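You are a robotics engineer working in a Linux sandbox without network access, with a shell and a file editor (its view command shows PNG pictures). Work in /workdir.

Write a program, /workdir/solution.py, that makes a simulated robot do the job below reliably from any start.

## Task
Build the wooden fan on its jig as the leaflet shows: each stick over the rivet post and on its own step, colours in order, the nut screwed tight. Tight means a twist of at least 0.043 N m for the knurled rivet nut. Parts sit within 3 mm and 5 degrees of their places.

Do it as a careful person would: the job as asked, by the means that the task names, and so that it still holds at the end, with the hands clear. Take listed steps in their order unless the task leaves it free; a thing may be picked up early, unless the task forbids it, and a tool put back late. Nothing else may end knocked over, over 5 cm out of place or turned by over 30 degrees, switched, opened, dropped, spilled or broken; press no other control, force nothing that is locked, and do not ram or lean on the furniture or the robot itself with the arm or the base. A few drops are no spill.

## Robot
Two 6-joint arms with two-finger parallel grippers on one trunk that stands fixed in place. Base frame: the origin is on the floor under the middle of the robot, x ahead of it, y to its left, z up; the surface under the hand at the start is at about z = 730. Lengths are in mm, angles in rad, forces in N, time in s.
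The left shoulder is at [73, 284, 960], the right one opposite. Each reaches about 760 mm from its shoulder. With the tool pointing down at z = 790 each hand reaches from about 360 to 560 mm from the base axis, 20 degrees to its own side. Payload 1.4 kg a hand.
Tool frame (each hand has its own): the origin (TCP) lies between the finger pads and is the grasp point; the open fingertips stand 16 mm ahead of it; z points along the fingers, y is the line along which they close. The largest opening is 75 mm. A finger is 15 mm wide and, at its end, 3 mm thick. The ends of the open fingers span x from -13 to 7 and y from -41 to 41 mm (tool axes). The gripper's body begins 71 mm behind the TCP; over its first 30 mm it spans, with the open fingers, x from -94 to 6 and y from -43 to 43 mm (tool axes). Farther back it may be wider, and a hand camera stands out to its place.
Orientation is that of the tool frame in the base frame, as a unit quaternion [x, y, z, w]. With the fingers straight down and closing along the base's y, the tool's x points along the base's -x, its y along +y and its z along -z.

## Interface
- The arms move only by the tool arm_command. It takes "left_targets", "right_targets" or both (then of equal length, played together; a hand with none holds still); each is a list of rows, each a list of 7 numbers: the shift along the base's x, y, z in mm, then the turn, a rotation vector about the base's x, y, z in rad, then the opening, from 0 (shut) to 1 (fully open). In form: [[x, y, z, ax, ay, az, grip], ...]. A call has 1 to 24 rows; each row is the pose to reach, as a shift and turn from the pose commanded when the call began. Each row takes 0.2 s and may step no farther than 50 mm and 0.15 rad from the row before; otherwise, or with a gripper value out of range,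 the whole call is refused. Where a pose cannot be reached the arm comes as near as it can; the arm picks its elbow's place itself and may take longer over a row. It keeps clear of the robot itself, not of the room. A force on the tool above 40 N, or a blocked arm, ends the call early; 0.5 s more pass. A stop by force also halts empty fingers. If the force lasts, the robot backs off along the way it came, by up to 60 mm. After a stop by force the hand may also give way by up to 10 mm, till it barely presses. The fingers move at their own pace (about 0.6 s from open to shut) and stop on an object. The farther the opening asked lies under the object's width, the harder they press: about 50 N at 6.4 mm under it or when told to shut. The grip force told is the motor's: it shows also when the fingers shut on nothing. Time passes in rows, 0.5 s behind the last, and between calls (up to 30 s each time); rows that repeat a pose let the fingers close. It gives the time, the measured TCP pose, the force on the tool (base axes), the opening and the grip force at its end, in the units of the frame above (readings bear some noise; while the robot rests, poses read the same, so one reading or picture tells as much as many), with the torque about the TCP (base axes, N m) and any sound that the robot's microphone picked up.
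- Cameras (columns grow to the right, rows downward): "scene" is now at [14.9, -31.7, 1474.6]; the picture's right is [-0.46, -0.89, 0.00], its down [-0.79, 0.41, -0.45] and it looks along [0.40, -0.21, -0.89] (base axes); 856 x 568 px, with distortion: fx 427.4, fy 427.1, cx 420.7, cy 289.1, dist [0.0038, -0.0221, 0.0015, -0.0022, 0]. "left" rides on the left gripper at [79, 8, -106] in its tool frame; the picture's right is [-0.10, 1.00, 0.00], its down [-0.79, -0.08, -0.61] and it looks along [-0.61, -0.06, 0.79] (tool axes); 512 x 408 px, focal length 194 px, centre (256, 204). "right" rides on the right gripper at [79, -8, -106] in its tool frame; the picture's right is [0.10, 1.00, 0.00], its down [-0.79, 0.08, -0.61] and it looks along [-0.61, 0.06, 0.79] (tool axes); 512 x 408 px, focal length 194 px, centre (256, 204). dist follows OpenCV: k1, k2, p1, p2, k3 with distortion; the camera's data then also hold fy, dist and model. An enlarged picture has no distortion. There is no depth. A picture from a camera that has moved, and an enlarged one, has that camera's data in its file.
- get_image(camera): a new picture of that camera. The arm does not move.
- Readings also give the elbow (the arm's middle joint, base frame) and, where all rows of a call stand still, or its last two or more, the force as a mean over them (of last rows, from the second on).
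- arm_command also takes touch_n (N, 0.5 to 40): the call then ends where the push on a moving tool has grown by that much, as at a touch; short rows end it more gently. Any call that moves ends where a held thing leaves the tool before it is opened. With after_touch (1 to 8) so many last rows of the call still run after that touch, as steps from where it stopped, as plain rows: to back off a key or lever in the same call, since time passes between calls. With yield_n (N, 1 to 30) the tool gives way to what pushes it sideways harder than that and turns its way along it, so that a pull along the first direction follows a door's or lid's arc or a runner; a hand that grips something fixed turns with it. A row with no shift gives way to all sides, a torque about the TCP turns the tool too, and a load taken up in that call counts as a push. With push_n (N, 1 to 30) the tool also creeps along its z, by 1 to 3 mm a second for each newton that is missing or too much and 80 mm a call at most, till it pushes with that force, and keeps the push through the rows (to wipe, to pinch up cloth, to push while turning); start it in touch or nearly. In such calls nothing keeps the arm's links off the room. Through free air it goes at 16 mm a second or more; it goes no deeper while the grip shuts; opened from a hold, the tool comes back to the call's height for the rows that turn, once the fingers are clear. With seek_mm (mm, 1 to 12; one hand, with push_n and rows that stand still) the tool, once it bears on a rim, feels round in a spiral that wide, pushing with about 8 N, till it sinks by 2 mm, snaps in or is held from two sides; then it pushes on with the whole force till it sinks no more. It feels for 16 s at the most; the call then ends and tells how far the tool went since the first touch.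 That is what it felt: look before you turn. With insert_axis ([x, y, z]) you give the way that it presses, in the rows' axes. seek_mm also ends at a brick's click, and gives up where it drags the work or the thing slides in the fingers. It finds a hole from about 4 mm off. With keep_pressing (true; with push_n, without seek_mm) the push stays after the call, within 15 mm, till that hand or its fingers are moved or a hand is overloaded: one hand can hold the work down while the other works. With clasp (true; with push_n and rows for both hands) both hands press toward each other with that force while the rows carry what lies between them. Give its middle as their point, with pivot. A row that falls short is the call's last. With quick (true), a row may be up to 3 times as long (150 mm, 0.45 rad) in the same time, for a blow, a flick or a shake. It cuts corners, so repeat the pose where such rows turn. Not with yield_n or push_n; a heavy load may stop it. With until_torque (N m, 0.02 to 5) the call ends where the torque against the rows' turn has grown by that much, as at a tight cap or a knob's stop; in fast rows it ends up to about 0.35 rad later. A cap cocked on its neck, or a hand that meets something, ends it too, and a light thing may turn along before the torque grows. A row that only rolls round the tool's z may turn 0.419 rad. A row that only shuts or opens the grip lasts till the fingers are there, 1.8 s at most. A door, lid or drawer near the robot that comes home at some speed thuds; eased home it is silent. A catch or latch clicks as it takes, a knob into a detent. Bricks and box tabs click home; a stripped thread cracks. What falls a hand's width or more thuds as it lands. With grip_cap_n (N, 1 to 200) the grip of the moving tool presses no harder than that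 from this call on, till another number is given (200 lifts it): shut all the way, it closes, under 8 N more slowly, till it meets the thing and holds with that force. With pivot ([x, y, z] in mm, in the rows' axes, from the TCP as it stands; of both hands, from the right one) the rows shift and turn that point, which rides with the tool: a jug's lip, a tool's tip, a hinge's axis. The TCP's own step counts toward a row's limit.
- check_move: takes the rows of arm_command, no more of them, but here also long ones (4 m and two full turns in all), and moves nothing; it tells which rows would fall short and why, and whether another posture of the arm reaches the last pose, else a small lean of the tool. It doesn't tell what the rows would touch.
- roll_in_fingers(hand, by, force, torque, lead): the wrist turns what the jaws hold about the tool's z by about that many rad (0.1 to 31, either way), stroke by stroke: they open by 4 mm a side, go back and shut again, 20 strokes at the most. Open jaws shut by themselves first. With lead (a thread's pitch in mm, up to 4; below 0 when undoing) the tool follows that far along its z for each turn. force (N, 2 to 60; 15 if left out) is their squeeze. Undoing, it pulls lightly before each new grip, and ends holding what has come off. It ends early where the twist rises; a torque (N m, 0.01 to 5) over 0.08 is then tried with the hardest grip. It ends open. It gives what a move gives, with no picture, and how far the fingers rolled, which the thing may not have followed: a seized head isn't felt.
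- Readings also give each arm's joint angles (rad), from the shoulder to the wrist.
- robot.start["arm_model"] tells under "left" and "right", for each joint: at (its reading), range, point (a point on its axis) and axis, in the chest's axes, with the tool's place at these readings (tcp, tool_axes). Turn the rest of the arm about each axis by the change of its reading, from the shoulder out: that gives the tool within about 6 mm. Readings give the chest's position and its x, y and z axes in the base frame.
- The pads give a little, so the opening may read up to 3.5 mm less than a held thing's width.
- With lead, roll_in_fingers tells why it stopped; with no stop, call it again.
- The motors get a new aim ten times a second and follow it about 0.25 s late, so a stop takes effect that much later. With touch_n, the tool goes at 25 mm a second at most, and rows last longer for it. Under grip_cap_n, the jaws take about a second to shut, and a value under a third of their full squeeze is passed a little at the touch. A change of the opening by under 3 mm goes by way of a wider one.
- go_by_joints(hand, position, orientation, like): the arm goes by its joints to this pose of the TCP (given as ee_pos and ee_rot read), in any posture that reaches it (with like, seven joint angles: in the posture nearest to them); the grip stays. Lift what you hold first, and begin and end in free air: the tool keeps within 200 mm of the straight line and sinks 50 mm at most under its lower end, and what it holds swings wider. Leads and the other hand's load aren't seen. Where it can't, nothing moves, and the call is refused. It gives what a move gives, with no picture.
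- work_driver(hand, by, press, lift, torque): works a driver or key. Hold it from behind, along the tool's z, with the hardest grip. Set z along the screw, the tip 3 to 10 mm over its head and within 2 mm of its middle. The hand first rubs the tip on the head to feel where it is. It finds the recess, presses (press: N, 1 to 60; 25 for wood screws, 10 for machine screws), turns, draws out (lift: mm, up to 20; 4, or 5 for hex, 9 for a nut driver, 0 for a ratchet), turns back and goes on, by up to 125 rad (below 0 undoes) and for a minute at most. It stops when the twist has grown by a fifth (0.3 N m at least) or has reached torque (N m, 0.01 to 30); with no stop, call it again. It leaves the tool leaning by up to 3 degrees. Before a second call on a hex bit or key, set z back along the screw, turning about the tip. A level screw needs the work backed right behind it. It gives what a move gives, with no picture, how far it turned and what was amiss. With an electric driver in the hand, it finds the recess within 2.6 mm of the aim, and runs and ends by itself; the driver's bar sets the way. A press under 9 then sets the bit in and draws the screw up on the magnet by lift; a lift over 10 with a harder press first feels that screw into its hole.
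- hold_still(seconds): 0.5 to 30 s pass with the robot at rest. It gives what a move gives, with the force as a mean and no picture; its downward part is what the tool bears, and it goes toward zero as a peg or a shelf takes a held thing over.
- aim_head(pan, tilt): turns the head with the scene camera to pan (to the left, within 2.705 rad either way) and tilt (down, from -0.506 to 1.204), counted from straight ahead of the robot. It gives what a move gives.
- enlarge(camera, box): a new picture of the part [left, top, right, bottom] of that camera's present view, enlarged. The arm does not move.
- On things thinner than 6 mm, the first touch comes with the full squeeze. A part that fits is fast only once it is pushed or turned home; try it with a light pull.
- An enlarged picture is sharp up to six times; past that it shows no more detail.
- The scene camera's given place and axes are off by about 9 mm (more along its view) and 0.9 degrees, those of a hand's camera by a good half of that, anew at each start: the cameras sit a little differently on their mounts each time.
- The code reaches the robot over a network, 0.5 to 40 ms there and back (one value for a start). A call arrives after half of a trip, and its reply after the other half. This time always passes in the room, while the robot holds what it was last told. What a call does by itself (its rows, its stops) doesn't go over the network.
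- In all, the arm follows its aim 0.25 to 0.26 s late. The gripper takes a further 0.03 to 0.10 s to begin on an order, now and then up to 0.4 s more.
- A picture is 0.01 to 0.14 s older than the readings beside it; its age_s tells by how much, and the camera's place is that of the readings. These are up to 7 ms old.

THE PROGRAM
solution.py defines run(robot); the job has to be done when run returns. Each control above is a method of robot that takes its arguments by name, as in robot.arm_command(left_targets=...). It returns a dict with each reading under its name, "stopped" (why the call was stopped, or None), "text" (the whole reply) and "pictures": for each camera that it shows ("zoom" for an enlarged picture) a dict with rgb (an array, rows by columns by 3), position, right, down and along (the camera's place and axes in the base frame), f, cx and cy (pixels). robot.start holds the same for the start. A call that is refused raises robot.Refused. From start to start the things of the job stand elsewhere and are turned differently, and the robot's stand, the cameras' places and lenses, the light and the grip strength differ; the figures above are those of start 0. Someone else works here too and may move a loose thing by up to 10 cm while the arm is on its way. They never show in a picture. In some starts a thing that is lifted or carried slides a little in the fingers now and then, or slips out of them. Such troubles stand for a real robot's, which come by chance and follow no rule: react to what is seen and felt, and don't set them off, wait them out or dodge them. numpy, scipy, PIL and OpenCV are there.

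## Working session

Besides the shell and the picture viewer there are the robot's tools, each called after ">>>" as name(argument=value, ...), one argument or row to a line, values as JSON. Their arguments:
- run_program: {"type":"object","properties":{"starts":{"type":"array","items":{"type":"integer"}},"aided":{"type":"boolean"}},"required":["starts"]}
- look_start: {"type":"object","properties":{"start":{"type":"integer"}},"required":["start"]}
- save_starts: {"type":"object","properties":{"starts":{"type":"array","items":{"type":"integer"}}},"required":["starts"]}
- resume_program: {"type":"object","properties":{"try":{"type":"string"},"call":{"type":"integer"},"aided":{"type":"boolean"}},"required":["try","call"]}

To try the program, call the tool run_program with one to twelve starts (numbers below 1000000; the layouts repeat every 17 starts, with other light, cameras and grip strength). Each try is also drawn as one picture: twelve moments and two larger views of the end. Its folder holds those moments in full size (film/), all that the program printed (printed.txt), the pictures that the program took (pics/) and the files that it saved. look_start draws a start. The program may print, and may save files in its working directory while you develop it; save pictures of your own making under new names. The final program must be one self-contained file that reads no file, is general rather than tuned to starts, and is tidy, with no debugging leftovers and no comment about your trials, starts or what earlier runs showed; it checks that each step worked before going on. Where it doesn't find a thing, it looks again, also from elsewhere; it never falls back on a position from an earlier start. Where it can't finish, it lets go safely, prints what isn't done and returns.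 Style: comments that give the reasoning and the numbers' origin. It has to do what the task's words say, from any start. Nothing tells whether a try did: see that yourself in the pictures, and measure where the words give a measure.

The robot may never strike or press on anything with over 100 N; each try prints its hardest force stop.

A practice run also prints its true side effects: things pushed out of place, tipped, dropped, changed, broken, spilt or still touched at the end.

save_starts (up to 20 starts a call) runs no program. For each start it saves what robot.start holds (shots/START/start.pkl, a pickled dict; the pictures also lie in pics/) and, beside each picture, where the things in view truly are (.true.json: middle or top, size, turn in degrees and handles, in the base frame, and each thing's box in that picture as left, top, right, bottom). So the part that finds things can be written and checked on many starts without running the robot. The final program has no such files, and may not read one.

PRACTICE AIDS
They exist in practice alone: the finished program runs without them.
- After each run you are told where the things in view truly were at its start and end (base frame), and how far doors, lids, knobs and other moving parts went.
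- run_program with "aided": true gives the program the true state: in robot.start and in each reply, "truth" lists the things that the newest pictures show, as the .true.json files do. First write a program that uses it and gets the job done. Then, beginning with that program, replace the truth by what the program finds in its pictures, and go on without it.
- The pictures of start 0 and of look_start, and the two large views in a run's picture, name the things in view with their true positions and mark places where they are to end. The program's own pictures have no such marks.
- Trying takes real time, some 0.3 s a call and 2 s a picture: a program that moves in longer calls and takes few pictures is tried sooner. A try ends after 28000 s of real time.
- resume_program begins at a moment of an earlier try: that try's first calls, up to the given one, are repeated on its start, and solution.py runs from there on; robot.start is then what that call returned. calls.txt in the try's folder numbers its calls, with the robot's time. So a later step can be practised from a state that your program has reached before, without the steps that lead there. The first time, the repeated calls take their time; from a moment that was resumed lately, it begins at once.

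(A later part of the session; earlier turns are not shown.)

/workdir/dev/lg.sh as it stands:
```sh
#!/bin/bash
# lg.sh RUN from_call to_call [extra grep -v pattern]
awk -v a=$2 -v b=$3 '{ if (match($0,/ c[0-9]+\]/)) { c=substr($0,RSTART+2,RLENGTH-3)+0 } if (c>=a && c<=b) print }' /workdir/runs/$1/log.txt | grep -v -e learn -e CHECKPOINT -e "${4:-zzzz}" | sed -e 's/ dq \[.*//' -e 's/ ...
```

>>> run_program(
  starts=[153,154,159,160,162,163,164,165,166,167,168,169],
)

```text
start 153: the program ran to its end; ended at 1194 s after 780 calls; force stops 1, the hardest at 40 N; side effects: none; picture: runs/033_start153/film.png
truly, at the start (base frame, mm): fan jig middle [395.0, -225.0, 755.0], turned -90.0 degrees; rivet post middle [223.0, -229.0, 756.0], turned 2.0 degrees; pearl washer middle [255.0, 130.0, 750.0], turned -90.0 degrees; pearl washer middle [272.0, -588.0, 750.0], turned -86.0 degrees; fan guard stick middle [443.0, -520.0, 750.0], turned -86.0 degrees; red fan stick middle [347.0, 74.0, 749.0], turned -90.0 degrees; orange fan stick middle [318.0, -529.0, 749.0], turned -86.0 degrees; yellow fan stick middle [473.0, 74.0, 749.0], turned -90.0 degrees; green fan stick middle [527.0, -513.0, 749.0], turned -86.0 degrees; blue fan stick middle [389.0, 74.0, 749.0], turned -90.0 degrees; blue fan stick middle [360.0, -526.0, 749.0], turned -86.0 degrees; green fan stick middle [515.0, 74.0, 749.0], turned -90.0 degrees; yellow fan stick middle [485.0, -517.0, 749.0], turned -86.0 degrees; orange fan stick middle [305.0, 74.0, 749.0], turned -90.0 degrees; red fan stick middle [401.0, -523.0, 749.0], turned -86.0 degrees; fan guard stick middle [431.0, 74.0, 750.0], turned -90.0 degrees
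truly, at the end (base frame, mm): fan jig middle [395.0, -225.0, 755.0], turned -90.0 degrees; rivet post middle [317.0, -225.0, 760.0], turned -2.0 degrees; pearl washer middle [317.0, -225.0, 776.0], turned 178.0 degrees; pearl washer middle [317.0, -224.0, 744.0], turned -80.0 degrees; fan guard stick middle [346.0, -149.0, 748.0], turned 69.0 degrees; red fan stick middle [361.0, -158.0, 750.0], turned 56.0 degrees; orange fan stick middle [375.0, -280.0, 768.0], turned -44.0 degrees; yellow fan stick middle [385.0, -266.0, 766.0], turned -31.0 degrees; green fan stick middle [393.0, -199.0, 757.0], turned 19.0 degrees; blue fan stick middle [397.0, -233.0, 761.0], turned -6.0 degrees; blue fan stick middle [397.0, -216.0, 759.0], turned 6.0 degrees; green fan stick middle [393.0, -251.0, 764.0], turned -19.0 degrees; yellow fan stick middle [386.0, -183.0, 755.0], turned 31.0 degrees; orange fan stick middle [375.0, -169.0, 753.0], turned 44.0 degrees; red fan stick middle [361.0, -292.0, 770.0], turned -56.0 degrees; fan guard stick middle [346.0, -300.0, 773.0], turned -69.0 degrees
Setback: the right arm fell short: stopped in row 1 (right hand): the force on the tool passed its limit at 40 N (the readings are from after the stop); the commanded pose is now the measured one.
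Setback: the right arm fell short: stopped in row 22 (right hand): the arm was blocked (arm near the robot's body); the commanded pose is now the measured one.
Setback: the right arm fell short: out of reach.
Setback: the right arm fell short: out of reach.
Setback: the right arm fell short: out of reach.
Setback: the right arm fell short: out of reach.
Setback: the right arm fell short: out of reach.
Setback: the nut is not where it was.
Setback: the right arm fell short: stopped in row 15 (right hand): the arm was blocked (arm near the robot's body); the commanded pose is now the measured one.

start 154: the program ran to its end; ended at 400 s after 693 calls; force stops 0; side effects: none; picture: runs/033_start154/film.png
truly, at the start (base frame, mm): fan jig middle [395.0, -75.0, 755.0], turned -90.0 degrees; rivet post middle [288.0, 415.0, 756.0], turned 174.0 degrees; pearl washer middle [255.0, 280.0, 750.0], turned -90.0 degrees; pearl washer middle [255.0, -416.0, 750.0], turned -99.0 degrees; fan guard stick middle [437.0, -388.0, 750.0], turned -99.0 degrees; red fan stick middle [347.0, 224.0, 749.0], turned -90.0 degrees; orange fan stick middle [313.0, -369.0, 749.0], turned -99.0 degrees; yellow fan stick middle [473.0, 224.0, 749.0], turned -90.0 degrees; green fan stick middle [520.0, -401.0, 749.0], turned -99.0 degrees; blue fan stick middle [389.0, 224.0, 749.0], turned -90.0 degrees; blue fan stick middle [354.0, -375.0, 749.0], turned -99.0 degrees; green fan stick middle [515.0, 224.0, 749.0], turned -90.0 degrees; yellow fan stick middle [479.0, -394.0, 749.0], turned -99.0 degrees; orange fan stick middle [305.0, 224.0, 749.0], turned -90.0 degrees; red fan stick middle [396.0, -382.0, 749.0], turned -99.0 degrees; fan guard stick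 middle [431.0, 224.0, 750.0], turned -90.0 degrees
truly, at the end (base frame, mm): fan jig middle [395.0, -75.0, 755.0], turned -90.0 degrees; rivet post middle [363.0, 127.0, 744.0], turned -129.0 degrees; pearl washer middle [255.0, 280.0, 750.0], turned -90.0 degrees; pearl washer middle [255.0, -416.0, 750.0], turned -99.0 degrees; fan guard stick middle [437.0, -388.0, 750.0], turned -99.0 degrees; red fan stick middle [352.0, 222.0, 749.0], turned -80.0 degrees; orange fan stick middle [313.0, -369.0, 749.0], turned -99.0 degrees; yellow fan stick middle [473.0, 224.0, 749.0], turned -90.0 degrees; green fan stick middle [520.0, -401.0, 749.0], turned -99.0 degrees; blue fan stick middle [389.0, 224.0, 749.0], turned -90.0 degrees; blue fan stick middle [354.0, -375.0, 749.0], turned -99.0 degrees; green fan stick middle [515.0, 224.0, 749.0], turned -90.0 degrees; yellow fan stick middle [479.0, -394.0, 749.0], turned -99.0 degrees; orange fan stick middle [305.0, 224.0, 749.0], turned -90.0 degrees; red fan stick middle [396.0, -382.0, 749.0], turned -99.0 degrees; fan guard stick middle [431.0, 224.0, 750.0], turned -90.0 degrees
forced drop
Setback: dev drop.
Setback: not found: post.
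Setback: not found: post.
Not done: fit the post, fit the washer, fit the guard, fit the red, fit the orange, fit the yellow, fit the green, fit the blue, fit the blue, fit the green, fit the yellow, fit the orange, fit the red, fit the guard, fit the washer, fit the nut, tighten the nut.

start 159: the program ran to its end; ended at 1679 s after 1241 calls; force stops 0; side effects: none; picture: runs/033_start159/film.png
truly, at the start (base frame, mm): fan jig middle [450.0, 37.0, 755.0], turned -5.0 degrees; rivet post middle [325.0, 468.0, 756.0], turned -91.0 degrees; pearl washer middle [355.0, 380.0, 750.0], turned -90.0 degrees; pearl washer middle [336.0, -348.0, 750.0], turned -93.0 degrees; fan guard stick middle [514.0, -303.0, 750.0], turned -93.0 degrees; red fan stick middle [447.0, 324.0, 749.0], turned -90.0 degrees; orange fan stick middle [388.0, -297.0, 749.0], turned -93.0 degrees; yellow fan stick middle [573.0, 324.0, 749.0], turned -90.0 degrees; green fan stick middle [598.0, -307.0, 749.0], turned -93.0 degrees; blue fan stick middle [489.0, 324.0, 749.0], turned -90.0 degrees; blue fan stick middle [430.0, -299.0, 749.0], turned -93.0 degrees; green fan stick middle [615.0, 324.0, 749.0], turned -90.0 degrees; yellow fan stick middle [556.0, -305.0, 749.0], turned -93.0 degrees; orange fan stick middle [405.0, 324.0, 749.0], turned -90.0 degrees; red fan stick middle [472.0, -301.0, 749.0], turned -93.0 degrees; fan guard stick middle [531.0, 324.0, 750.0], turned -90.0 degrees
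truly, at the end (base frame, mm): fan jig middle [450.0, 37.0, 755.0], turned -5.0 degrees; fan guard stick middle [369.0, -5.0, 748.0], turned 153.0 degrees; red fan stick middle [510.0, -3.0, 771.0], turned 28.0 degrees; orange fan stick middle [391.0, 22.0, 753.0], turned 129.0 degrees; yellow fan stick middle [488.0, 23.0, 766.0], turned 53.0 degrees; green fan stick middle [422.0, 38.0, 758.0], turned 103.0 degrees; blue fan stick middle [457.0, 38.0, 762.0], turned 77.0 degrees; blue fan stick middle [440.0, 40.0, 760.0], turned 90.0 degrees; green fan stick middle [473.0, 32.0, 764.0], turned 65.0 degrees; yellow fan stick middle [406.0, 32.0, 756.0], turned 115.0 degrees; orange fan stick middle [500.0, 11.0, 769.0], turned 40.0 degrees; red fan stick middle [378.0, 10.0, 751.0], turned 141.0 degrees; fan guard stick middle [516.0, -19.0, 774.0], turned 16.0 degrees; knurled rivet nut middle [437.0, -40.0, 787.0], turned 139.0 degrees; washer board middle [468.0, -300.0, 742.0], turned -93.0 degrees; rivet board middle [485.0, 325.0, 742.0], turned -90.0 degrees
Setback: the guard is not where it was.
Setback: the right arm fell short: stopped in row 18 (right hand): the held thing left the tool; the commanded pose is now the measured one.
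Setback: the right arm fell short: stopped in row 21 (right hand): the held thing left the tool; the commanded pose is now the measured one.
Setback: the right arm fell short: stopped in row 18 (right hand): the held thing left the tool; the commanded pose is now the measured one.
Setback: the right arm fell short: stopped in row 20 (right hand): the held thing left the tool; the commanded pose is now the measured one.
Setback: the right arm fell short: stopped in row 23 (right hand): the held thing left the tool; the commanded pose is now the measured one.
Setback: the right arm fell short: stopped in row 24 (right hand): the held thing left the tool; the commanded pose is now the measured one.
Setback: the nut is not seen on the post.
Setback: the jig is not where it was.
Setback: not found: jig.
Not done: tighten the nut.

start 160: the program ran to its end; ended at 1081 s after 707 calls; force stops 0; side effects: none; picture: runs/033_start160/film.png
truly, at the start (base frame, mm): fan jig middle [495.0, -25.0, 755.0], turned -90.0 degrees; rivet post middle [307.0, 129.0, 756.0], turned 171.0 degrees; pearl washer middle [359.0, 338.0, 750.0], turned -92.0 degrees; pearl washer middle [343.0, -406.0, 750.0], turned -95.0 degrees; fan guard stick middle [523.0, -368.0, 750.0], turned -95.0 degrees; red fan stick middle [448.0, 280.0, 749.0], turned -92.0 degrees; orange fan stick middle [397.0, -356.0, 749.0], turned -95.0 degrees; yellow fan stick middle [574.0, 275.0, 749.0], turned -92.0 degrees; green fan stick middle [607.0, -375.0, 749.0], turned -95.0 degrees; blue fan stick middle [490.0, 278.0, 749.0], turned -92.0 degrees; blue fan stick middle [439.0, -360.0, 749.0], turned -95.0 degrees; green fan stick middle [616.0, 273.0, 749.0], turned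 -92.0 degrees; yellow fan stick middle [565.0, -371.0, 749.0], turned -95.0 degrees; orange fan stick middle [407.0, 281.0, 749.0], turned -92.0 degrees; red fan stick middle [481.0, -364.0, 749.0], turned -95.0 degrees; fan guard stick middle [532.0, 276.0, 750.0], turned -92.0 degrees
truly, at the end (base frame, mm): fan jig middle [495.0, -25.0, 755.0], turned -90.0 degrees; rivet post middle [417.0, -25.0, 760.0], turned -92.0 degrees; pearl washer middle [417.0, -25.0, 744.0], turned -41.0 degrees; pearl washer middle [416.0, -24.0, 776.0], turned -107.0 degrees; fan guard stick middle [445.0, -100.0, 773.0], turned -69.0 degrees; red fan stick middle [461.0, 42.0, 750.0], turned 56.0 degrees; orange fan stick middle [474.0, -80.0, 768.0], turned -44.0 degrees; yellow fan stick middle [486.0, 16.0, 755.0], turned 31.0 degrees; green fan stick middle [492.0, -51.0, 764.0], turned -19.0 degrees; blue fan stick middle [497.0, -16.0, 759.0], turned 6.0 degrees; blue fan stick middle [496.0, -34.0, 761.0], turned -7.0 degrees; green fan stick middle [493.0, 1.0, 757.0], turned 19.0 degrees; yellow fan stick middle [485.0, -67.0, 766.0], turned -31.0 degrees; orange fan stick middle [475.0, 31.0, 753.0], turned 44.0 degrees; red fan stick middle [461.0, -91.0, 770.0], turned -56.0 degrees; fan guard stick middle [446.0, 51.0, 748.0], turned 69.0 degrees

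start 162: the program ran to its end; ended at 1086 s after 728 calls; force stops 0; side effects: none; picture: runs/033_start162/film.png
truly, at the start (base frame, mm): fan jig middle [495.0, -25.0, 755.0], turned -90.0 degrees; rivet post middle [487.0, 392.0, 756.0], turned 155.0 degrees; pearl washer middle [355.0, 330.0, 750.0], turned -90.0 degrees; pearl washer middle [339.0, -396.0, 750.0], turned -89.0 degrees; fan guard stick middle [514.0, -339.0, 750.0], turned -89.0 degrees; red fan stick middle [447.0, 274.0, 749.0], turned -90.0 degrees; orange fan stick middle [388.0, -341.0, 749.0], turned -89.0 degrees; yellow fan stick middle [573.0, 274.0, 749.0], turned -90.0 degrees; green fan stick middle [598.0, -338.0, 749.0], turned -89.0 degrees; blue fan stick middle [489.0, 274.0, 749.0], turned -90.0 degrees; blue fan stick middle [430.0, -340.0, 749.0], turned -89.0 degrees; green fan stick middle [615.0, 274.0, 749.0], turned -90.0 degrees; yellow fan stick middle [556.0, -339.0, 749.0], turned -89.0 degrees; orange fan stick middle [405.0, 274.0, 749.0], turned -90.0 degrees; red fan stick middle [472.0, -340.0, 749.0], turned -89.0 degrees; fan guard stick middle [531.0, 274.0, 750.0], turned -90.0 degrees
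truly, at the end (base frame, mm): fan jig middle [495.0, -25.0, 755.0], turned -90.0 degrees; rivet post middle [417.0, -25.0, 760.0], turned 178.0 degrees; pearl washer middle [416.0, -25.0, 744.0], turned -55.0 degrees; pearl washer middle [417.0, -25.0, 776.0], turned -124.0 degrees; fan guard stick middle [446.0, -100.0, 773.0], turned -69.0 degrees; red fan stick middle [462.0, 42.0, 750.0], turned 56.0 degrees; orange fan stick middle [475.0, -81.0, 768.0], turned -44.0 degrees; yellow fan stick middle [486.0, 17.0, 755.0], turned 31.0 degrees; green fan stick middle [493.0, -51.0, 764.0], turned -19.0 degrees; blue fan stick middle [497.0, -16.0, 759.0], turned 6.0 degrees; blue fan stick middle [497.0, -34.0, 761.0], turned -6.0 degrees; green fan stick middle [493.0, 1.0, 757.0], turned 18.0 degrees; yellow fan stick middle [486.0, -67.0, 766.0], turned -31.0 degrees; orange fan stick middle [475.0, 31.0, 753.0], turned 44.0 degrees; red fan stick middle [462.0, -92.0, 770.0], turned -56.0 degrees; fan guard stick middle [446.0, 50.0, 748.0], turned 69.0 degrees

start 163: the program ran to its end; ended at 1934 s after 1179 calls; force stops 0; side effects: none; picture: runs/033_start163/film.png
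truly, at the start (base frame, mm): fan jig middle [495.0, -125.0, 755.0], turned -90.0 degrees; rivet post middle [484.0, 293.0, 756.0], turned 81.0 degrees; pearl washer middle [355.0, 230.0, 750.0], turned -90.0 degrees; pearl washer middle [338.0, -490.0, 750.0], turned -95.0 degrees; fan guard stick middle [518.0, -450.0, 750.0], turned -95.0 degrees; red fan stick middle [447.0, 174.0, 749.0], turned -90.0 degrees; orange fan stick middle [392.0, -440.0, 749.0], turned -95.0 degrees; yellow fan stick middle [573.0, 174.0, 749.0], turned -90.0 degrees; green fan stick middle [602.0, -457.0, 749.0], turned -95.0 degrees; blue fan stick middle [489.0, 174.0, 749.0], turned -90.0 degrees; blue fan stick middle [434.0, -443.0, 749.0], turned -95.0 degrees; green fan stick middle [615.0, 174.0, 749.0], turned -90.0 degrees; yellow fan stick middle [560.0, -453.0, 749.0], turned -95.0 degrees; orange fan stick middle [405.0, 174.0, 749.0], turned -90.0 degrees; red fan stick middle [476.0, -447.0, 749.0], turned -95.0 degrees; fan guard stick middle [531.0, 174.0, 750.0], turned -90.0 degrees
truly, at the end (base frame, mm): fan jig middle [495.0, -125.0, 755.0], turned -90.0 degrees; rivet post middle [417.0, -124.0, 760.0], turned -92.0 degrees; pearl washer middle [416.0, -124.0, 776.0], turned -136.0 degrees; pearl washer middle [417.0, -124.0, 744.0], turned -72.0 degrees; fan guard stick middle [445.0, -199.0, 773.0], turned -69.0 degrees; red fan stick middle [462.0, -57.0, 750.0], turned 56.0 degrees; orange fan stick middle [474.0, -180.0, 768.0], turned -44.0 degrees; yellow fan stick middle [485.0, -166.0, 766.0], turned -31.0 degrees; green fan stick middle [493.0, -99.0, 757.0], turned 18.0 degrees; blue fan stick middle [497.0, -134.0, 761.0], turned -7.0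 degrees; blue fan stick middle [497.0, -116.0, 759.0], turned 6.0 degrees; green fan stick middle [492.0, -150.0, 764.0], turned -19.0 degrees; yellow fan stick middle [486.0, -83.0, 755.0], turned 31.0 degrees; orange fan stick middle [475.0, -69.0, 753.0], turned 43.0 degrees; red fan stick middle [461.0, -191.0, 770.0], turned -57.0 degrees; fan guard stick middle [446.0, -50.0, 748.0], turned 69.0 degrees
Setback: the nut does not come tight.

start 164: the program ran to its end; ended at 888 s after 673 calls; force stops 0; side effects: none; picture: runs/033_start164/film.png
truly, at the start (base frame, mm): fan jig middle [348.0, -218.0, 755.0], turned -96.0 degrees; rivet post middle [208.0, 122.0, 756.0], turned 85.0 degrees; pearl washer middle [255.0, 130.0, 750.0], turned -90.0 degrees; pearl washer middle [231.0, -611.0, 750.0], turned -91.0 degrees; fan guard stick middle [408.0, -560.0, 750.0], turned -91.0 degrees; red fan stick middle [347.0, 74.0, 749.0], turned -90.0 degrees; orange fan stick middle [282.0, -558.0, 749.0], turned -91.0 degrees; yellow fan stick middle [473.0, 74.0, 749.0], turned -90.0 degrees; green fan stick middle [492.0, -561.0, 749.0], turned -91.0 degrees; blue fan stick middle [389.0, 74.0, 749.0], turned -90.0 degrees; blue fan stick middle [324.0, -559.0, 749.0], turned -91.0 degrees; green fan stick middle [515.0, 74.0, 749.0], turned -90.0 degrees; yellow fan stick middle [450.0, -561.0, 749.0], turned -91.0 degrees; orange fan stick middle [305.0, 74.0, 749.0], turned -90.0 degrees; red fan stick middle [366.0, -559.0, 749.0], turned -91.0 degrees; fan guard stick middle [431.0, 74.0, 750.0], turned -90.0 degrees
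truly, at the end (base frame, mm): fan jig middle [348.0, -218.0, 755.0], turned -96.0 degrees; rivet post middle [270.0, -210.0, 760.0], turned -6.0 degrees; pearl washer middle [270.0, -210.0, 744.0], turned 40.0 degrees; pearl washer middle [270.0, -210.0, 776.0], turned -33.0 degrees; fan guard stick middle [291.0, -287.0, 773.0], turned -75.0 degrees; red fan stick middle [322.0, -147.0, 750.0], turned 50.0 degrees; orange fan stick middle [322.0, -271.0, 768.0], turned -50.0 degrees; yellow fan stick middle [343.0, -175.0, 755.0], turned 25.0 degrees; green fan stick middle [344.0, -243.0, 764.0], turned -25.0 degrees; blue fan stick middle [351.0, -209.0, 759.0], turned 0.0 degrees; blue fan stick middle [349.0, -226.0, 761.0], turned -12.0 degrees; green fan stick middle [349.0, -192.0, 757.0], turned 13.0 degrees; yellow fan stick middle [334.0, -258.0, 766.0], turned -37.0 degrees; orange fan stick middle [334.0, -160.0, 753.0], turned 38.0 degrees; red fan stick middle [308.0, -280.0, 770.0], turned -62.0 degrees; fan guard stick middle [308.0, -138.0, 748.0], turned 62.0 degrees
forced drop
Setback: dev drop.
Setback: the left arm fell short: out of reach.
Setback: the right arm fell short: stopped in row 21 (right hand): the arm was blocked; the commanded pose is now the measured one.
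Setback: the right arm fell short: stopped in row 5 (right hand): the arm was blocked; the commanded pose is now the measured one.
Setback: the fingers do not get down to the nut.
Setback: the right arm fell short: stopped in row 6 (right hand): the arm was blocked; the commanded pose is now the measured one.
Setback: the right arm fell short: stopped in row 10 (right hand): the arm was blocked (forearm on something outside); the commanded pose is now the measured one.
Setback: the right arm fell short: stopped in row 8 (right hand): the arm was blocked; the commanded pose is now the measured one.
Setback: the right arm fell short: stopped in row 5 (right hand): the arm was blocked; the commanded pose is now the measured one.
Setback: the right arm fell short: stopped in row 8 (right hand): the arm was blocked (forearm on something outside); the commanded pose is now the measured one.
Setback: the right arm fell short: stopped in row 10 (right hand): the arm was blocked; the commanded pose is now the measured one.
Not done: fit the nut, tighten the nut.

start 165: the program ran to its end; ended at 1012 s after 735 calls; force stops 0; side effects: none; picture: runs/033_start165/film.png
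truly, at the start (base frame, mm): fan jig middle [445.0, -125.0, 755.0], turned -90.0 degrees; rivet post middle [237.0, 197.0, 756.0], turned -128.0 degrees; pearl washer middle [305.0, 230.0, 750.0], turned -90.0 degrees; pearl washer middle [318.0, -502.0, 750.0], turned -83.0 degrees; fan guard stick middle [486.0, -428.0, 750.0], turned -83.0 degrees; red fan stick middle [397.0, 174.0, 749.0], turned -90.0 degrees; orange fan stick middle [361.0, -442.0, 749.0], turned -83.0 degrees; yellow fan stick middle [523.0, 174.0, 749.0], turned -90.0 degrees; green fan stick middle [570.0, -418.0, 749.0], turned -83.0 degrees; blue fan stick middle [439.0, 174.0, 749.0], turned -90.0 degrees; blue fan stick middle [403.0, -437.0, 749.0], turned -83.0 degrees; green fan stick middle [565.0, 174.0, 749.0], turned -90.0 degrees; yellow fan stick middle [528.0, -423.0, 749.0], turned -83.0 degrees; orange fan stick middle [355.0, 174.0, 749.0], turned -90.0 degrees; red fan stick middle [445.0, -432.0, 749.0], turned -83.0 degrees; fan guard stick middle [481.0, 174.0, 750.0], turned -90.0 degrees
truly, at the end (base frame, mm): fan jig middle [445.0, -126.0, 755.0], turned -90.0 degrees; rivet post middle [367.0, -125.0, 760.0], turned 0.0 degrees; pearl washer middle [367.0, -126.0, 744.0], turned 98.0 degrees; fan guard stick middle [396.0, -201.0, 773.0], turned -69.0 degrees; red fan stick middle [412.0, -59.0, 750.0], turned 57.0 degrees; orange fan stick middle [425.0, -181.0, 768.0], turned -43.0 degrees; yellow fan stick middle [436.0, -167.0, 766.0], turned -31.0 degrees; green fan stick middle [443.0, -100.0, 757.0], turned 19.0 degrees; blue fan stick middle [447.0, -134.0, 761.0], turned -6.0 degrees; blue fan stick middle [447.0, -117.0, 759.0], turned 6.0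 degrees; green fan stick middle [443.0, -151.0, 764.0], turned -19.0 degrees; yellow fan stick middle [435.0, -84.0, 755.0], turned 31.0 degrees; orange fan stick middle [425.0, -70.0, 753.0], turned 44.0 degrees; red fan stick middle [411.0, -192.0, 770.0], turned -56.0 degrees; fan guard stick middle [396.0, -51.0, 748.0], turned 69.0 degrees; knurled rivet nut middle [328.0, -150.0, 739.0], turned 174.0 degrees
forced drop
Setback: dev drop.
Setback: the fingers do not get down to the nut.
Setback: the fingers do not get down to the nut.
Setback: the fingers do not get down to the nut.
Setback: the fingers do not get down to the nut.
Setback: the fingers do not get down to the nut.
Setback: the fingers do not get down to the nut.
Setback: the fingers do not get down to the nut.
Setback: the fingers do not get down to the nut.
Not done: fit the nut, tighten the nut.

start 166: the program ran to its end; ended at 1162 s after 783 calls; force stops 0; side effects: none; picture: runs/033_start166/film.png
truly, at the start (base frame, mm): fan jig middle [498.0, -145.0, 755.0], turned -91.0 degrees; rivet post middle [370.0, 308.0, 756.0], turned -106.0 degrees; pearl washer middle [305.0, 230.0, 750.0], turned -90.0 degrees; pearl washer middle [306.0, -497.0, 750.0], turned -94.0 degrees; fan guard stick middle [485.0, -454.0, 750.0], turned -94.0 degrees; red fan stick middle [397.0, 174.0, 749.0], turned -90.0 degrees; orange fan stick middle [359.0, -446.0, 749.0], turned -94.0 degrees; yellow fan stick middle [523.0, 174.0, 749.0], turned -90.0 degrees; green fan stick middle [569.0, -460.0, 749.0], turned -94.0 degrees; blue fan stick middle [439.0, 174.0, 749.0], turned -90.0 degrees; blue fan stick middle [401.0, -448.0, 749.0], turned -94.0 degrees; green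 fan stick middle [565.0, 174.0, 749.0], turned -90.0 degrees; yellow fan stick middle [527.0, -457.0, 749.0], turned -94.0 degrees; orange fan stick middle [355.0, 174.0, 749.0], turned -90.0 degrees; red fan stick middle [443.0, -451.0, 749.0], turned -94.0 degrees; fan guard stick middle [481.0, 174.0, 750.0], turned -90.0 degrees
truly, at the end (base frame, mm): fan jig middle [498.0, -145.0, 755.0], turned -91.0 degrees; rivet post middle [420.0, -144.0, 760.0], turned 177.0 degrees; pearl washer middle [420.0, -144.0, 776.0], turned -81.0 degrees; pearl washer middle [420.0, -144.0, 744.0], turned -98.0 degrees; fan guard stick middle [448.0, -220.0, 773.0], turned -69.0 degrees; red fan stick middle [465.0, -78.0, 750.0], turned 56.0 degrees; orange fan stick middle [477.0, -200.0, 768.0], turned -44.0 degrees; yellow fan stick middle [488.0, -187.0, 766.0], turned -32.0 degrees; green fan stick middle [496.0, -119.0, 757.0], turned 18.0 degrees; blue fan stick middle [500.0, -154.0, 761.0], turned -7.0 degrees; blue fan stick middle [500.0, -136.0, 759.0], turned 6.0 degrees; green fan stick middle [496.0, -171.0, 764.0], turned -20.0 degrees; yellow fan stick middle [489.0, -103.0, 755.0], turned 31.0 degrees; orange fan stick middle [478.0, -89.0, 753.0], turned 43.0 degrees; red fan stick middle [464.0, -212.0, 770.0], turned -57.0 degrees; fan guard stick middle [449.0, -70.0, 748.0], turned 68.0 degrees
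Setback: the right arm fell short: out of reach.
Setback: the right arm fell short: out of reach.
Setback: the right arm fell short: out of reach.

start 167: the program ran to its end; ended at 301 s after 593 calls; force stops 0; side effects: none; picture: runs/033_start167/film.png
truly, at the start (base frame, mm): fan jig middle [445.0, -75.0, 755.0], turned -90.0 degrees; rivet post middle [369.0, 354.0, 756.0], turned -153.0 degrees; pearl washer middle [305.0, 280.0, 750.0], turned -90.0 degrees; pearl washer middle [306.0, -458.0, 750.0], turned -98.0 degrees; fan guard stick middle [488.0, -429.0, 750.0], turned -98.0 degrees; red fan stick middle [397.0, 224.0, 749.0], turned -90.0 degrees; orange fan stick middle [363.0, -411.0, 749.0], turned -98.0 degrees; yellow fan stick middle [523.0, 224.0, 749.0], turned -90.0 degrees; green fan stick middle [571.0, -442.0, 749.0], turned -98.0 degrees; blue fan stick middle [439.0, 224.0, 749.0], turned -90.0 degrees; blue fan stick middle [405.0, -417.0, 749.0], turned -98.0 degrees; green fan stick middle [565.0, 224.0, 749.0], turned -90.0 degrees; yellow fan stick middle [529.0, -435.0, 749.0], turned -98.0 degrees; orange fan stick middle [355.0, 224.0, 749.0], turned -90.0 degrees; red fan stick middle [446.0, -423.0, 749.0], turned -98.0 degrees; fan guard stick middle [481.0, 224.0, 750.0], turned -90.0 degrees
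truly, at the end (base frame, mm): fan jig middle [445.0, -75.0, 755.0], turned -90.0 degrees; rivet post middle [369.0, 354.0, 756.0], turned -153.0 degrees; pearl washer middle [305.0, 280.0, 750.0], turned -90.0 degrees; pearl washer middle [306.0, -458.0, 750.0], turned -98.0 degrees; fan guard stick middle [488.0, -429.0, 750.0], turned -98.0 degrees; red fan stick middle [397.0, 224.0, 749.0], turned -90.0 degrees; orange fan stick middle [363.0, -411.0, 749.0], turned -98.0 degrees; yellow fan stick middle [523.0, 224.0, 749.0], turned -90.0 degrees; green fan stick middle [571.0, -442.0, 749.0], turned -98.0 degrees; blue fan stick middle [439.0, 224.0, 749.0], turned -90.0 degrees; blue fan stick middle [405.0, -417.0, 749.0], turned -98.0 degrees; green fan stick middle [565.0, 224.0, 749.0], turned -90.0 degrees; yellow fan stick middle [529.0, -435.0, 749.0], turned -98.0 degrees; orange fan stick middle [355.0, 224.0, 749.0], turned -90.0 degrees; red fan stick middle [446.0, -423.0, 749.0], turned -98.0 degrees; fan guard stick middle [481.0, 224.0, 750.0], turned -90.0 degrees
Setback: not found: nut.
Setback: not found: nut.
Not done: fit the post, fit the washer, fit the guard, fit the red, fit the orange, fit the yellow, fit the green, fit the blue, fit the blue, fit the green, fit the yellow, fit the orange, fit the red, fit the guard, fit the washer, fit the nut, tighten the nut.

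start 168: the program ran to its end; ended at 831 s after 585 calls; force stops 0; side effects: none; picture: runs/033_start168/film.png
truly, at the start (base frame, mm): fan jig middle [445.0, -275.0, 755.0], turned -90.0 degrees; rivet post middle [250.0, -203.0, 756.0], turned 127.0 degrees; pearl washer middle [291.0, 88.0, 750.0], turned -93.0 degrees; pearl washer middle [320.0, -664.0, 750.0], turned -85.0 degrees; fan guard stick middle [490.0, -594.0, 750.0], turned -85.0 degrees; red fan stick middle [380.0, 29.0, 749.0], turned -93.0 degrees; orange fan stick middle [365.0, -605.0, 749.0], turned -85.0 degrees; yellow fan stick middle [506.0, 23.0, 749.0], turned -93.0 degrees; green fan stick middle [574.0, -586.0, 749.0], turned -85.0 degrees; blue fan stick middle [422.0, 27.0, 749.0], turned -93.0 degrees; blue fan stick middle [406.0, -602.0, 749.0], turned -85.0 degrees; green fan stick middle [548.0, 21.0, 749.0], turned -93.0 degrees; yellow fan stick middle [532.0, -590.0, 749.0], turned -85.0 degrees; orange fan stick middle [338.0, 31.0, 749.0], turned -93.0 degrees; red fan stick middle [448.0, -598.0, 749.0], turned -85.0 degrees; fan guard stick middle [464.0, 25.0, 750.0], turned -93.0 degrees
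truly, at the end (base frame, mm): fan jig middle [445.0, -275.0, 755.0], turned -90.0 degrees; rivet post middle [367.0, -275.0, 760.0], turned 90.0 degrees; pearl washer middle [367.0, -275.0, 744.0], turned -38.0 degrees; pearl washer middle [320.0, -664.0, 750.0], turned -85.0 degrees; fan guard stick middle [490.0, -594.0, 750.0], turned -85.0 degrees; red fan stick middle [383.0, 28.0, 749.0], turned -92.0 degrees; orange fan stick middle [425.0, -220.0, 753.0], turned 44.0 degrees; yellow fan stick middle [436.0, -234.0, 755.0], turned 31.0 degrees; green fan stick middle [443.0, -249.0, 757.0], turned 19.0 degrees; blue fan stick middle [447.0, -283.0, 762.0], turned -6.0 degrees; blue fan stick middle [447.0, -266.0, 759.0], turned 7.0 degrees; green fan stick middle [253.0, -8.0, 732.0], turned 89.0 degrees; yellow fan stick middle [532.0, -590.0, 749.0], turned -85.0 degrees; orange fan stick middle [272.0, -171.0, 731.0], turned -70.0 degrees; red fan stick middle [412.0, -208.0, 750.0], turned 56.0 degrees; fan guard stick middle [396.0, -200.0, 748.0], turned 69.0 degrees
Setback: the right arm fell short: stopped in row 11 (right hand): the held thing left the tool; the commanded pose is now the measured one.
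Setback: the green is not where it was.
Setback: the green is not where it was.
Setback: the fingers do not get down to the green.
Setback: the fingers do not get down to the green.
Setback: the fingers do not get down to the green.
Setback: the fingers do not get down to the green.
Setback: the fingers do not get down to the green.
Setback: the fingers do not get down to the green.
Setback: the fingers do not get down to the green.
Not done: fit the green, fit the yellow, fit the orange, fit the red, fit the guard, fit the washer, fit the nut, tighten the nut.

start 169: the program ran to its end; ended at 1169 s after 870 calls; force stops 0; side effects: none; picture: runs/033_start169/film.png
truly, at the start (base frame, mm): fan jig middle [396.0, -77.0, 755.0], turned -78.0 degrees; rivet post middle [246.0, 250.0, 756.0], turned -9.0 degrees; pearl washer middle [305.0, 280.0, 750.0], turned -90.0 degrees; pearl washer middle [305.0, -430.0, 750.0], turned -90.0 degrees; fan guard stick middle [481.0, -376.0, 750.0], turned -90.0 degrees; red fan stick middle [397.0, 224.0, 749.0], turned -90.0 degrees; orange fan stick middle [355.0, -376.0, 749.0], turned -90.0 degrees; yellow fan stick middle [523.0, 224.0, 749.0], turned -90.0 degrees; green fan stick middle [565.0, -376.0, 749.0], turned -90.0 degrees; blue fan stick middle [439.0, 224.0, 749.0], turned -90.0 degrees; blue fan stick middle [397.0, -376.0, 749.0], turned -90.0 degrees; green fan stick middle [565.0, 224.0, 749.0], turned -90.0 degrees; yellow fan stick middle [523.0, -376.0, 749.0], turned -90.0 degrees; orange fan stick middle [355.0, 224.0, 749.0], turned -90.0 degrees; red fan stick middle [439.0, -376.0, 749.0], turned -90.0 degrees; fan guard stick middle [481.0, 224.0, 750.0],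 turned -90.0 degrees
truly, at the end (base frame, mm): fan jig middle [396.0, -77.0, 755.0], turned -78.0 degrees; rivet post middle [319.0, -93.0, 760.0], turned 9.0 degrees; pearl washer middle [319.0, -93.0, 776.0], turned -70.0 degrees; fan guard stick middle [362.0, -160.0, 773.0], turned -57.0 degrees; red fan stick middle [350.0, -18.0, 750.0], turned 68.0 degrees; orange fan stick middle [387.0, -135.0, 768.0], turned -32.0 degrees; yellow fan stick middle [378.0, -38.0, 755.0], turned 43.0 degrees; green fan stick middle [399.0, -102.0, 764.0], turned -7.0 degrees; blue fan stick middle [395.0, -68.0, 759.0], turned 18.0 degrees; blue fan stick middle [399.0, -85.0, 761.0], turned 5.0 degrees; green fan stick middle [388.0, -52.0, 757.0], turned 30.0 degrees; yellow fan stick middle [395.0, -120.0, 766.0], turned -19.0 degrees; orange fan stick middle [365.0, -27.0, 753.0], turned 56.0 degrees; red fan stick middle [376.0, -149.0, 770.0], turned -45.0 degrees; fan guard stick middle [333.0, -13.0, 748.0], turned 80.0 degrees; knurled rivet nut middle [319.0, -93.0, 787.0], turned -112.0 degrees
Setback: the left arm fell short: stopped in row 10 (left hand): the held thing left the tool; the commanded pose is now the measured one.
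Setback: the fingers do not get down to the blue.
Setback: the fingers do not get down to the blue.
Setback: the fingers do not get down to the blue.
forced drop
Setback: dev drop.
Setback: the nut is not where it was.
```

```bash
cd /workdir; dev/lg.sh 033_start168 0 3000 | awk '/TROUBLE/{p=1} p' | grep -v -e "CALL go_by" -e withdraw | grep -v "fit[0-9]* \(jig\|JIG\)" | cut -c1-135 | awk '/look_round/{s=1} /SEARCHED/{s=0} !s' | head -70
```

```text
[c310] TROUBLE the right arm fell short: stopped in row 11 (right hand): the held thing left the tool; the commanded pose is now the me
[c311] fingers 0 -> 0.0 34.4
[c312] fingers 8.0 -> 7.9 0.1
[c328] SEARCHED right [296.97 -99.44 893.22] missing ['green'] [('nut', [289, -452, 742]), ('washer', [323, -662, 751])]
[c342] fit217 STICK q=0.64 n=283 r=4 [ 1.75 4.17 -8.37 0.33 3.71 0.03]
[c342] fit218 STICK q=0.87 n=283 r=4 [ 1.32 -2.46 -5.91 2.99 1.19 0.71]
[c342] fit219 STICK q=1.00 n=283 r=4 [ 0.53 0.23 -1.21 -0.25 0.54 -0.09]
[c342] fit220 STICK q=0.83 n=283 r=4 [-2.64 0.78 3.9 -0.58 1.52 -0.8 ]
[c342] fit221 STICK q=0.85 n=283 r=4 [ 2.89 -0.89 -4.88 0.98 -1. 0.81]
[c342] fit222 STICK q=1.00 n=283 r=4 [-0.06 -0.27 -0.06 -0.19 0.31 -0.12]
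[c342] fit223 STICK q=0.82 n=283 r=4 [-2.86 0.36 3.51 0.31 0.08 0.11]
[c342] fit224 STICK q=0.89 n=283 r=4 [-4.63 0.46 5.34 0.3 -0.13 0.37]
[c342] SEARCHED right [ 308.46 -127.89 977.11] missing ['green'] [('nut', [290, -452, 742]), ('washer', [324, -662, 752])]
[c356] fit225 STICK q=0.82 n=283 r=4 [ 2.24 2.95 -10.29 0.1 2.23 0.19]
[c356] fit226 STICK q=0.95 n=283 r=4 [ 1.78 -4.25 -7.65 0.01 2.81 0.21]
[c356] SEARCHED right [247.71 -63.86 949.6 ] missing [] [('nut', [290, -452, 742]), ('washer', [324, -662, 752])]
[c356] PLAN 10 9.8 green [ 569.19 -500.8 750.09] right [ 9.85 -23.94 -2.09] [ 0. 0. 16.3] 19 True
[c356] pick right green 
[c359] fit227 STICK q=1.00 n=210 r=16 [-1.94 -2.34 2.08 -0.41 0.09 -0.46]
[c361] make_up [ 0.05 -0.86 2.68] -> [-0.54 0.53 -1.74]
[c361] settle miss(read) [-0.54 0.53 -1.74 0.02 0.01 0.02]
[c362] fit228 STICK q=0.97 n=283 r=7 [ 1.54 2.74 -0.98 0.08 0.18 0.45]
[c363] settle miss(read) [ 0.35 0.67 1.72 -0.14 -0.09 0.03]
[c364] fit229 STICK q=0.99 n=283 r=6 [-0.23 0.09 0.03 0.02 0.14 0.11]
[c365] settle miss(read) [-0.11 -1.02 1.86 0.08 0.07 0.06]
[c366] fit230 STICK q=0.98 n=283 r=6 [-0.17 0.23 0.18 0.04 0.08 -0.02]
[c367] settle miss(read) [-0.53 -0.03 -0.21 0.15 -0.15 -0.2 ]
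[c368] fit231 STICK q=0.98 n=283 r=5 [ 0.08 -0.02 -0.04 -0.06 0.03 -0.05]
[c369] fingers 0 -> 10.4 49.3
[c370] arrive right 
[c373] fit233 STICK q=0.97 n=183 r=3 [-0.48 -0.03 0.63 0.24 0.23 -0.18]
[c373] in hand [33.54 0.24 -1.92 9.75 23.89 -2.05] 10.4
[c374] fit234 other q=0.94 n=35 r=2 [-0.09 0.59 0.01 -0.01 -0. 0. ]
[c374] post [-0.09 0.59] 0.94 35
[c374] engage right 
[c375] settle miss(read) [ 0.06 -0.49 0.63 -0.05 0.14 -0.3 ]
[c376] MISS [ 0.27 -0.38 1.23 0.02 0.09 -0.23]
[c377] sink miss(read) [-0.84 -0.23 -0.75 -0.05 0.41 -0.08] F [0.1, -0.1, 1.8]
[c378] MISS [ -0.86 -0.36 -10.32 -0.03 0.34 -0.08]
[c379] fit237 STICK q=0.93 n=187 r=3 [ 0.07 0.14 -0.1 0.24 0.09 -0.29]
[c379] in hand [33.48 0.32 -1.77 9.56 23.88 -1.71] 10.4
[c379] MISS [ -0.79 -0.22 -10.42 0.21 0.43 -0.37]
[c380] sink miss(read) [-0.51 -0.29 -0.67 0.16 0.28 -0.05] F [0.0, -0.7, 2.5]
[c380] let_go right jig
[c381] fingers 19.0 -> 19.4 0.0
[c384] fit239 STICK q=0.96 n=202 r=4 [-0.43 -0.12 0.47 0.08 -0.13 0.05]
[c384] OFFSET green [-0.43 -0.12 0.47 0.08 -0.13 0.05] 16.3
[c384] PLAN 9 18.7 blue [ 402.21 -517.89 750.13] right [0. 0. 0.] [ 0. 0. 18.5] 6 True
[c384] pick right blue 
[c386] fit240 STICK q=1.00 n=283 r=16 [-2.24 -0.82 1.52 -0.07 0.25 -0.35]
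[c387] settle miss(read) [ 0.05 -0.79 0.42 -0.09 -0.01 0.03]
[c388] fit241 STICK q=0.97 n=243 r=7 [ 1.01 1.92 -0.2 0.18 -0.02 0.43]
[c389] settle miss(read) [-0.58 0.17 -0.6 -0.12 0.21 -0.07]
[c390] fit242 STICK q=0.96 n=234 r=5 [ 0.01 -0.09 0.1 -0.01 0.02 -0.04]
[c391] fingers 0 -> 10.6 50.0
[c392] arrive right 
[c395] fit244 STICK q=0.98 n=171 r=3 [ 0.27 0.25 0.55 0.13 0.26 -0.35]
[c395] in hand [34.64 0.22 9.99 -0.36 0.33 0.32] 10.6
[c396] fit245 other q=1.00 n=29 r=2 [-0.5 0.38 0.01 -0.01 -0.01 -0. ]
[c396] post [-0.5 0.38] 1.0 29
[c396] engage right 
[c397] settle miss(read) [-0.66 -0.98 -0.49 -0.12 0.17 -0.2 ]
[c398] MISS [-0.64 -0.75 0.4 -0.07 0.14 -0.14]
[c399] sink miss(read) [ 0.21 -0.32 -0.05 -0.07 0.14 -0.02] F [1.1, -0.3, 1.2]
[c400] MISS [ 0.51 -0.51 -10.27 -0.06 -0. -0.06]
[c401] fit248 STICK q=0.88 n=168 r=3 [-0.13 -0.01 0.17 -0.09 0.04 0.02]
[c401] in hand [34.77 0.23 9.82 -0.28 0.38 0.3 ] 10.6
[c401] MISS [ 0.38 -0.52 -10.1 -0.15 0.04 -0.03]
[c402] sink miss(read) [ 0.31 -0.45 0.42 -0.15 0.04 -0.03] F [0.4, -0.9, 0.8]
[c402] let_go right jig
```

```bash
cd /workdir; dev/lg.sh 033_start165 0 3000 | awk '/FORCED/{p=1} p' | grep -v -e "CALL go_by" -e withdraw | cut -c1-135 | awk '/look_round/{s=1} /SEARCHED/{s=0} !s' | head -32; echo; dev/lg.sh 033_start169 0 3000 | awk '/TROUBLE/{p=1} p' | grep -v -e "CALL go_by" -e withdraw | cut -c1-135 | awk '/look_round/{s=1} /SEARCHED/{s=0} !s' | head -24
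```

```text
[c590] FORCED DROP at [328.78 -92.25 831.79]
[c590] TROUBLE dev drop
[c591] fingers 0 -> 0.0 41.0
[c592] fingers 8.0 -> 8.0 0.0
[c608] SEARCHED right [299.58 -98.45 900.73] missing [] [('nut*', [328, -149, 736])]
[c608] PLAN 1 19.0 nut [ 327.93 -149.02 736.19] left [ 25.05 -0. 178.25] [-94.46 342.92 -5.1 ] 81 True
[c609] pick left nut 
[c611] fit338 other q=0.93 n=97 r=22 [ 2.58 0.11 -2.36 2.12 -0.94 2.83]
[c613] make_up [0.38 1.09 8.61] -> [0.18 0.8 8.23]
[c613] settle miss(read) [0.18 0.8 8.23 0.13 0.14 0.6 ]
[c614] fit339 other q=0.95 n=97 r=7 [ 0.9 0.66 -1.27 0.09 -1.55 -0.25]
[c615] settle miss(read) [ 1.07 0.15 9.41 -0.24 0.03 0.41]
[c616] fit340 other q=0.96 n=97 r=6 [ 0.16 0.02 0.26 0.12 -0.51 -0.01]
[c618] make_up [0.73 0.2 8.82] -> [ 0.82 -0.4 8.21]
[c618] settle miss(read) [ 0.82 -0.4 8.21 -0.21 -0.3 0.41]
[c619] fit341 other q=0.93 n=97 r=5 [-0.15 0.13 -0.52 0.21 -0.13 0.06]
[c620] settle miss(read) [-0.58 -0.2 9.23 0.02 -0.13 0.28]
[c621] fit342 other q=0.91 n=97 r=5 [ 0.31 0.07 0.29 0.22 -0.21 0.13]
[c621] TROUBLE the fingers do not get down to the nut
[c622] fingers 45.4 -> 45.2 0.0
[c624] PLAN 1 21.1 nut [ 329.78 -150.34 733.85] left [ 37.42 -0. 176.07] [-141.29 244.55 -5.14] -139 True
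[c624] pick left nut 
[c626] fit343 other q=0.95 n=97 r=14 [ 1.32 0.55 0.23 0.46 -0.02 0.23]
[c628] make_up [ 1.42 -1.18 8.18] -> [ 2.4 -2.37 8.03]
[c628] settle miss(read) [ 2.4 -2.37 8.03 -0.4 -0.36 0.74]
[c629] fit344 other q=0.94 n=97 r=7 [-1.05 -0.07 -1.27 0.17 -0.14 0.09]
[c630] settle miss(read) [ 1.05 -2.37 9.45 -0.49 -0.44 -0.04]
[c631] fit345 other q=0.93 n=97 r=5 [ 0.28 -0.09 0.11 0.04 -0.18 0.15]
[c632] settle miss(read) [ 1.98 -1.55 9.09 -0.35 -0.21 0.06]
[c633] fit346 other q=0.93 n=97 r=5 [ 0.07 -0.05 -0.18 0.06 -0.12 0.09]
[c634] settle miss(read) [ 0.55 -1.54 9.35 -0.41 -0.2 0.16]
[c635] fit347 other q=0.93 n=97 r=5 [-0.13 0.1 0.06 0.06 -0.09 0.08]

[c254] TROUBLE the left arm fell short: stopped in row 10 (left hand): the held thing left the tool; the commanded pose is now the meas
[c255] fingers 0 -> 0.0 43.9
[c256] fingers 8.0 -> 8.1 0.0
[c272] SEARCHED left [397.46 210.85 931.8 ] missing [] [('washer', [295, -428, 750]), ('nut', [267, -502, 742])]
[c272] PLAN 9 8.0 blue [448.55 316.58 750.62] left [-4.99 7.99 -0.35] [ 0. 0. 18.5] 6 True
[c272] pick left blue 
[c274] fit189 STICK q=1.00 n=281 r=17 [-3.08 2.56 -0.45 0.62 0.33 0.09]
[c276] make_up [-0.06 -0.24 2.86] -> [ 0.04 -0.24 2.66]
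[c276] settle miss(read) [ 0.04 -0.24 2.66 -0.07 -0. -0.06]
[c277] fit190 STICK q=1.00 n=195 r=7 [-0.63 0.39 -0.74 0.12 0.14 0.07]
[c279] make_up [-0.13 -0.69 3.51] -> [-0.03 -0.59 3.21]
[c279] settle miss(read) [-0.03 -0.59 3.21 0.08 -0.1 0.12]
[c280] fit191 STICK q=0.99 n=195 r=5 [-0.11 0.14 0.02 0.08 0.11 0.03]
[c282] make_up [-2.47 0.05 3.84] -> [-1.97 0.05 3.43]
[c282] settle miss(read) [-1.97 0.05 3.43 0.25 0.35 0.12]
[c283] fit192 STICK q=1.00 n=195 r=5 [ 0.54 0.06 0.07 0.03 0.04 -0.08]
[c285] make_up [ 0.23 -0.27 3.75] -> [ 0.53 -0.37 3.44]
[c285] settle miss(read) [ 0.53 -0.37 3.44 -0.09 -0.01 0.35]
[c286] fit193 STICK q=0.99 n=195 r=5 [-0.18 -0.1 0.07 0.03 0.08 0.11]
[c286] TROUBLE the fingers do not get down to the blue
[c287] fingers 37.9 -> 38.0 0.1
[c289] PLAN 9 7.7 blue [447.71 316.96 750.6 ] left [-4.99 7.99 -0.35] [ 0. 0. 18.5] 6 True
[c289] pick left blue 
[c291] fit194 STICK q=1.00 n=269 r=13 [ 0.07 0.55 0.29 0.04 0.08 -0.12]
```

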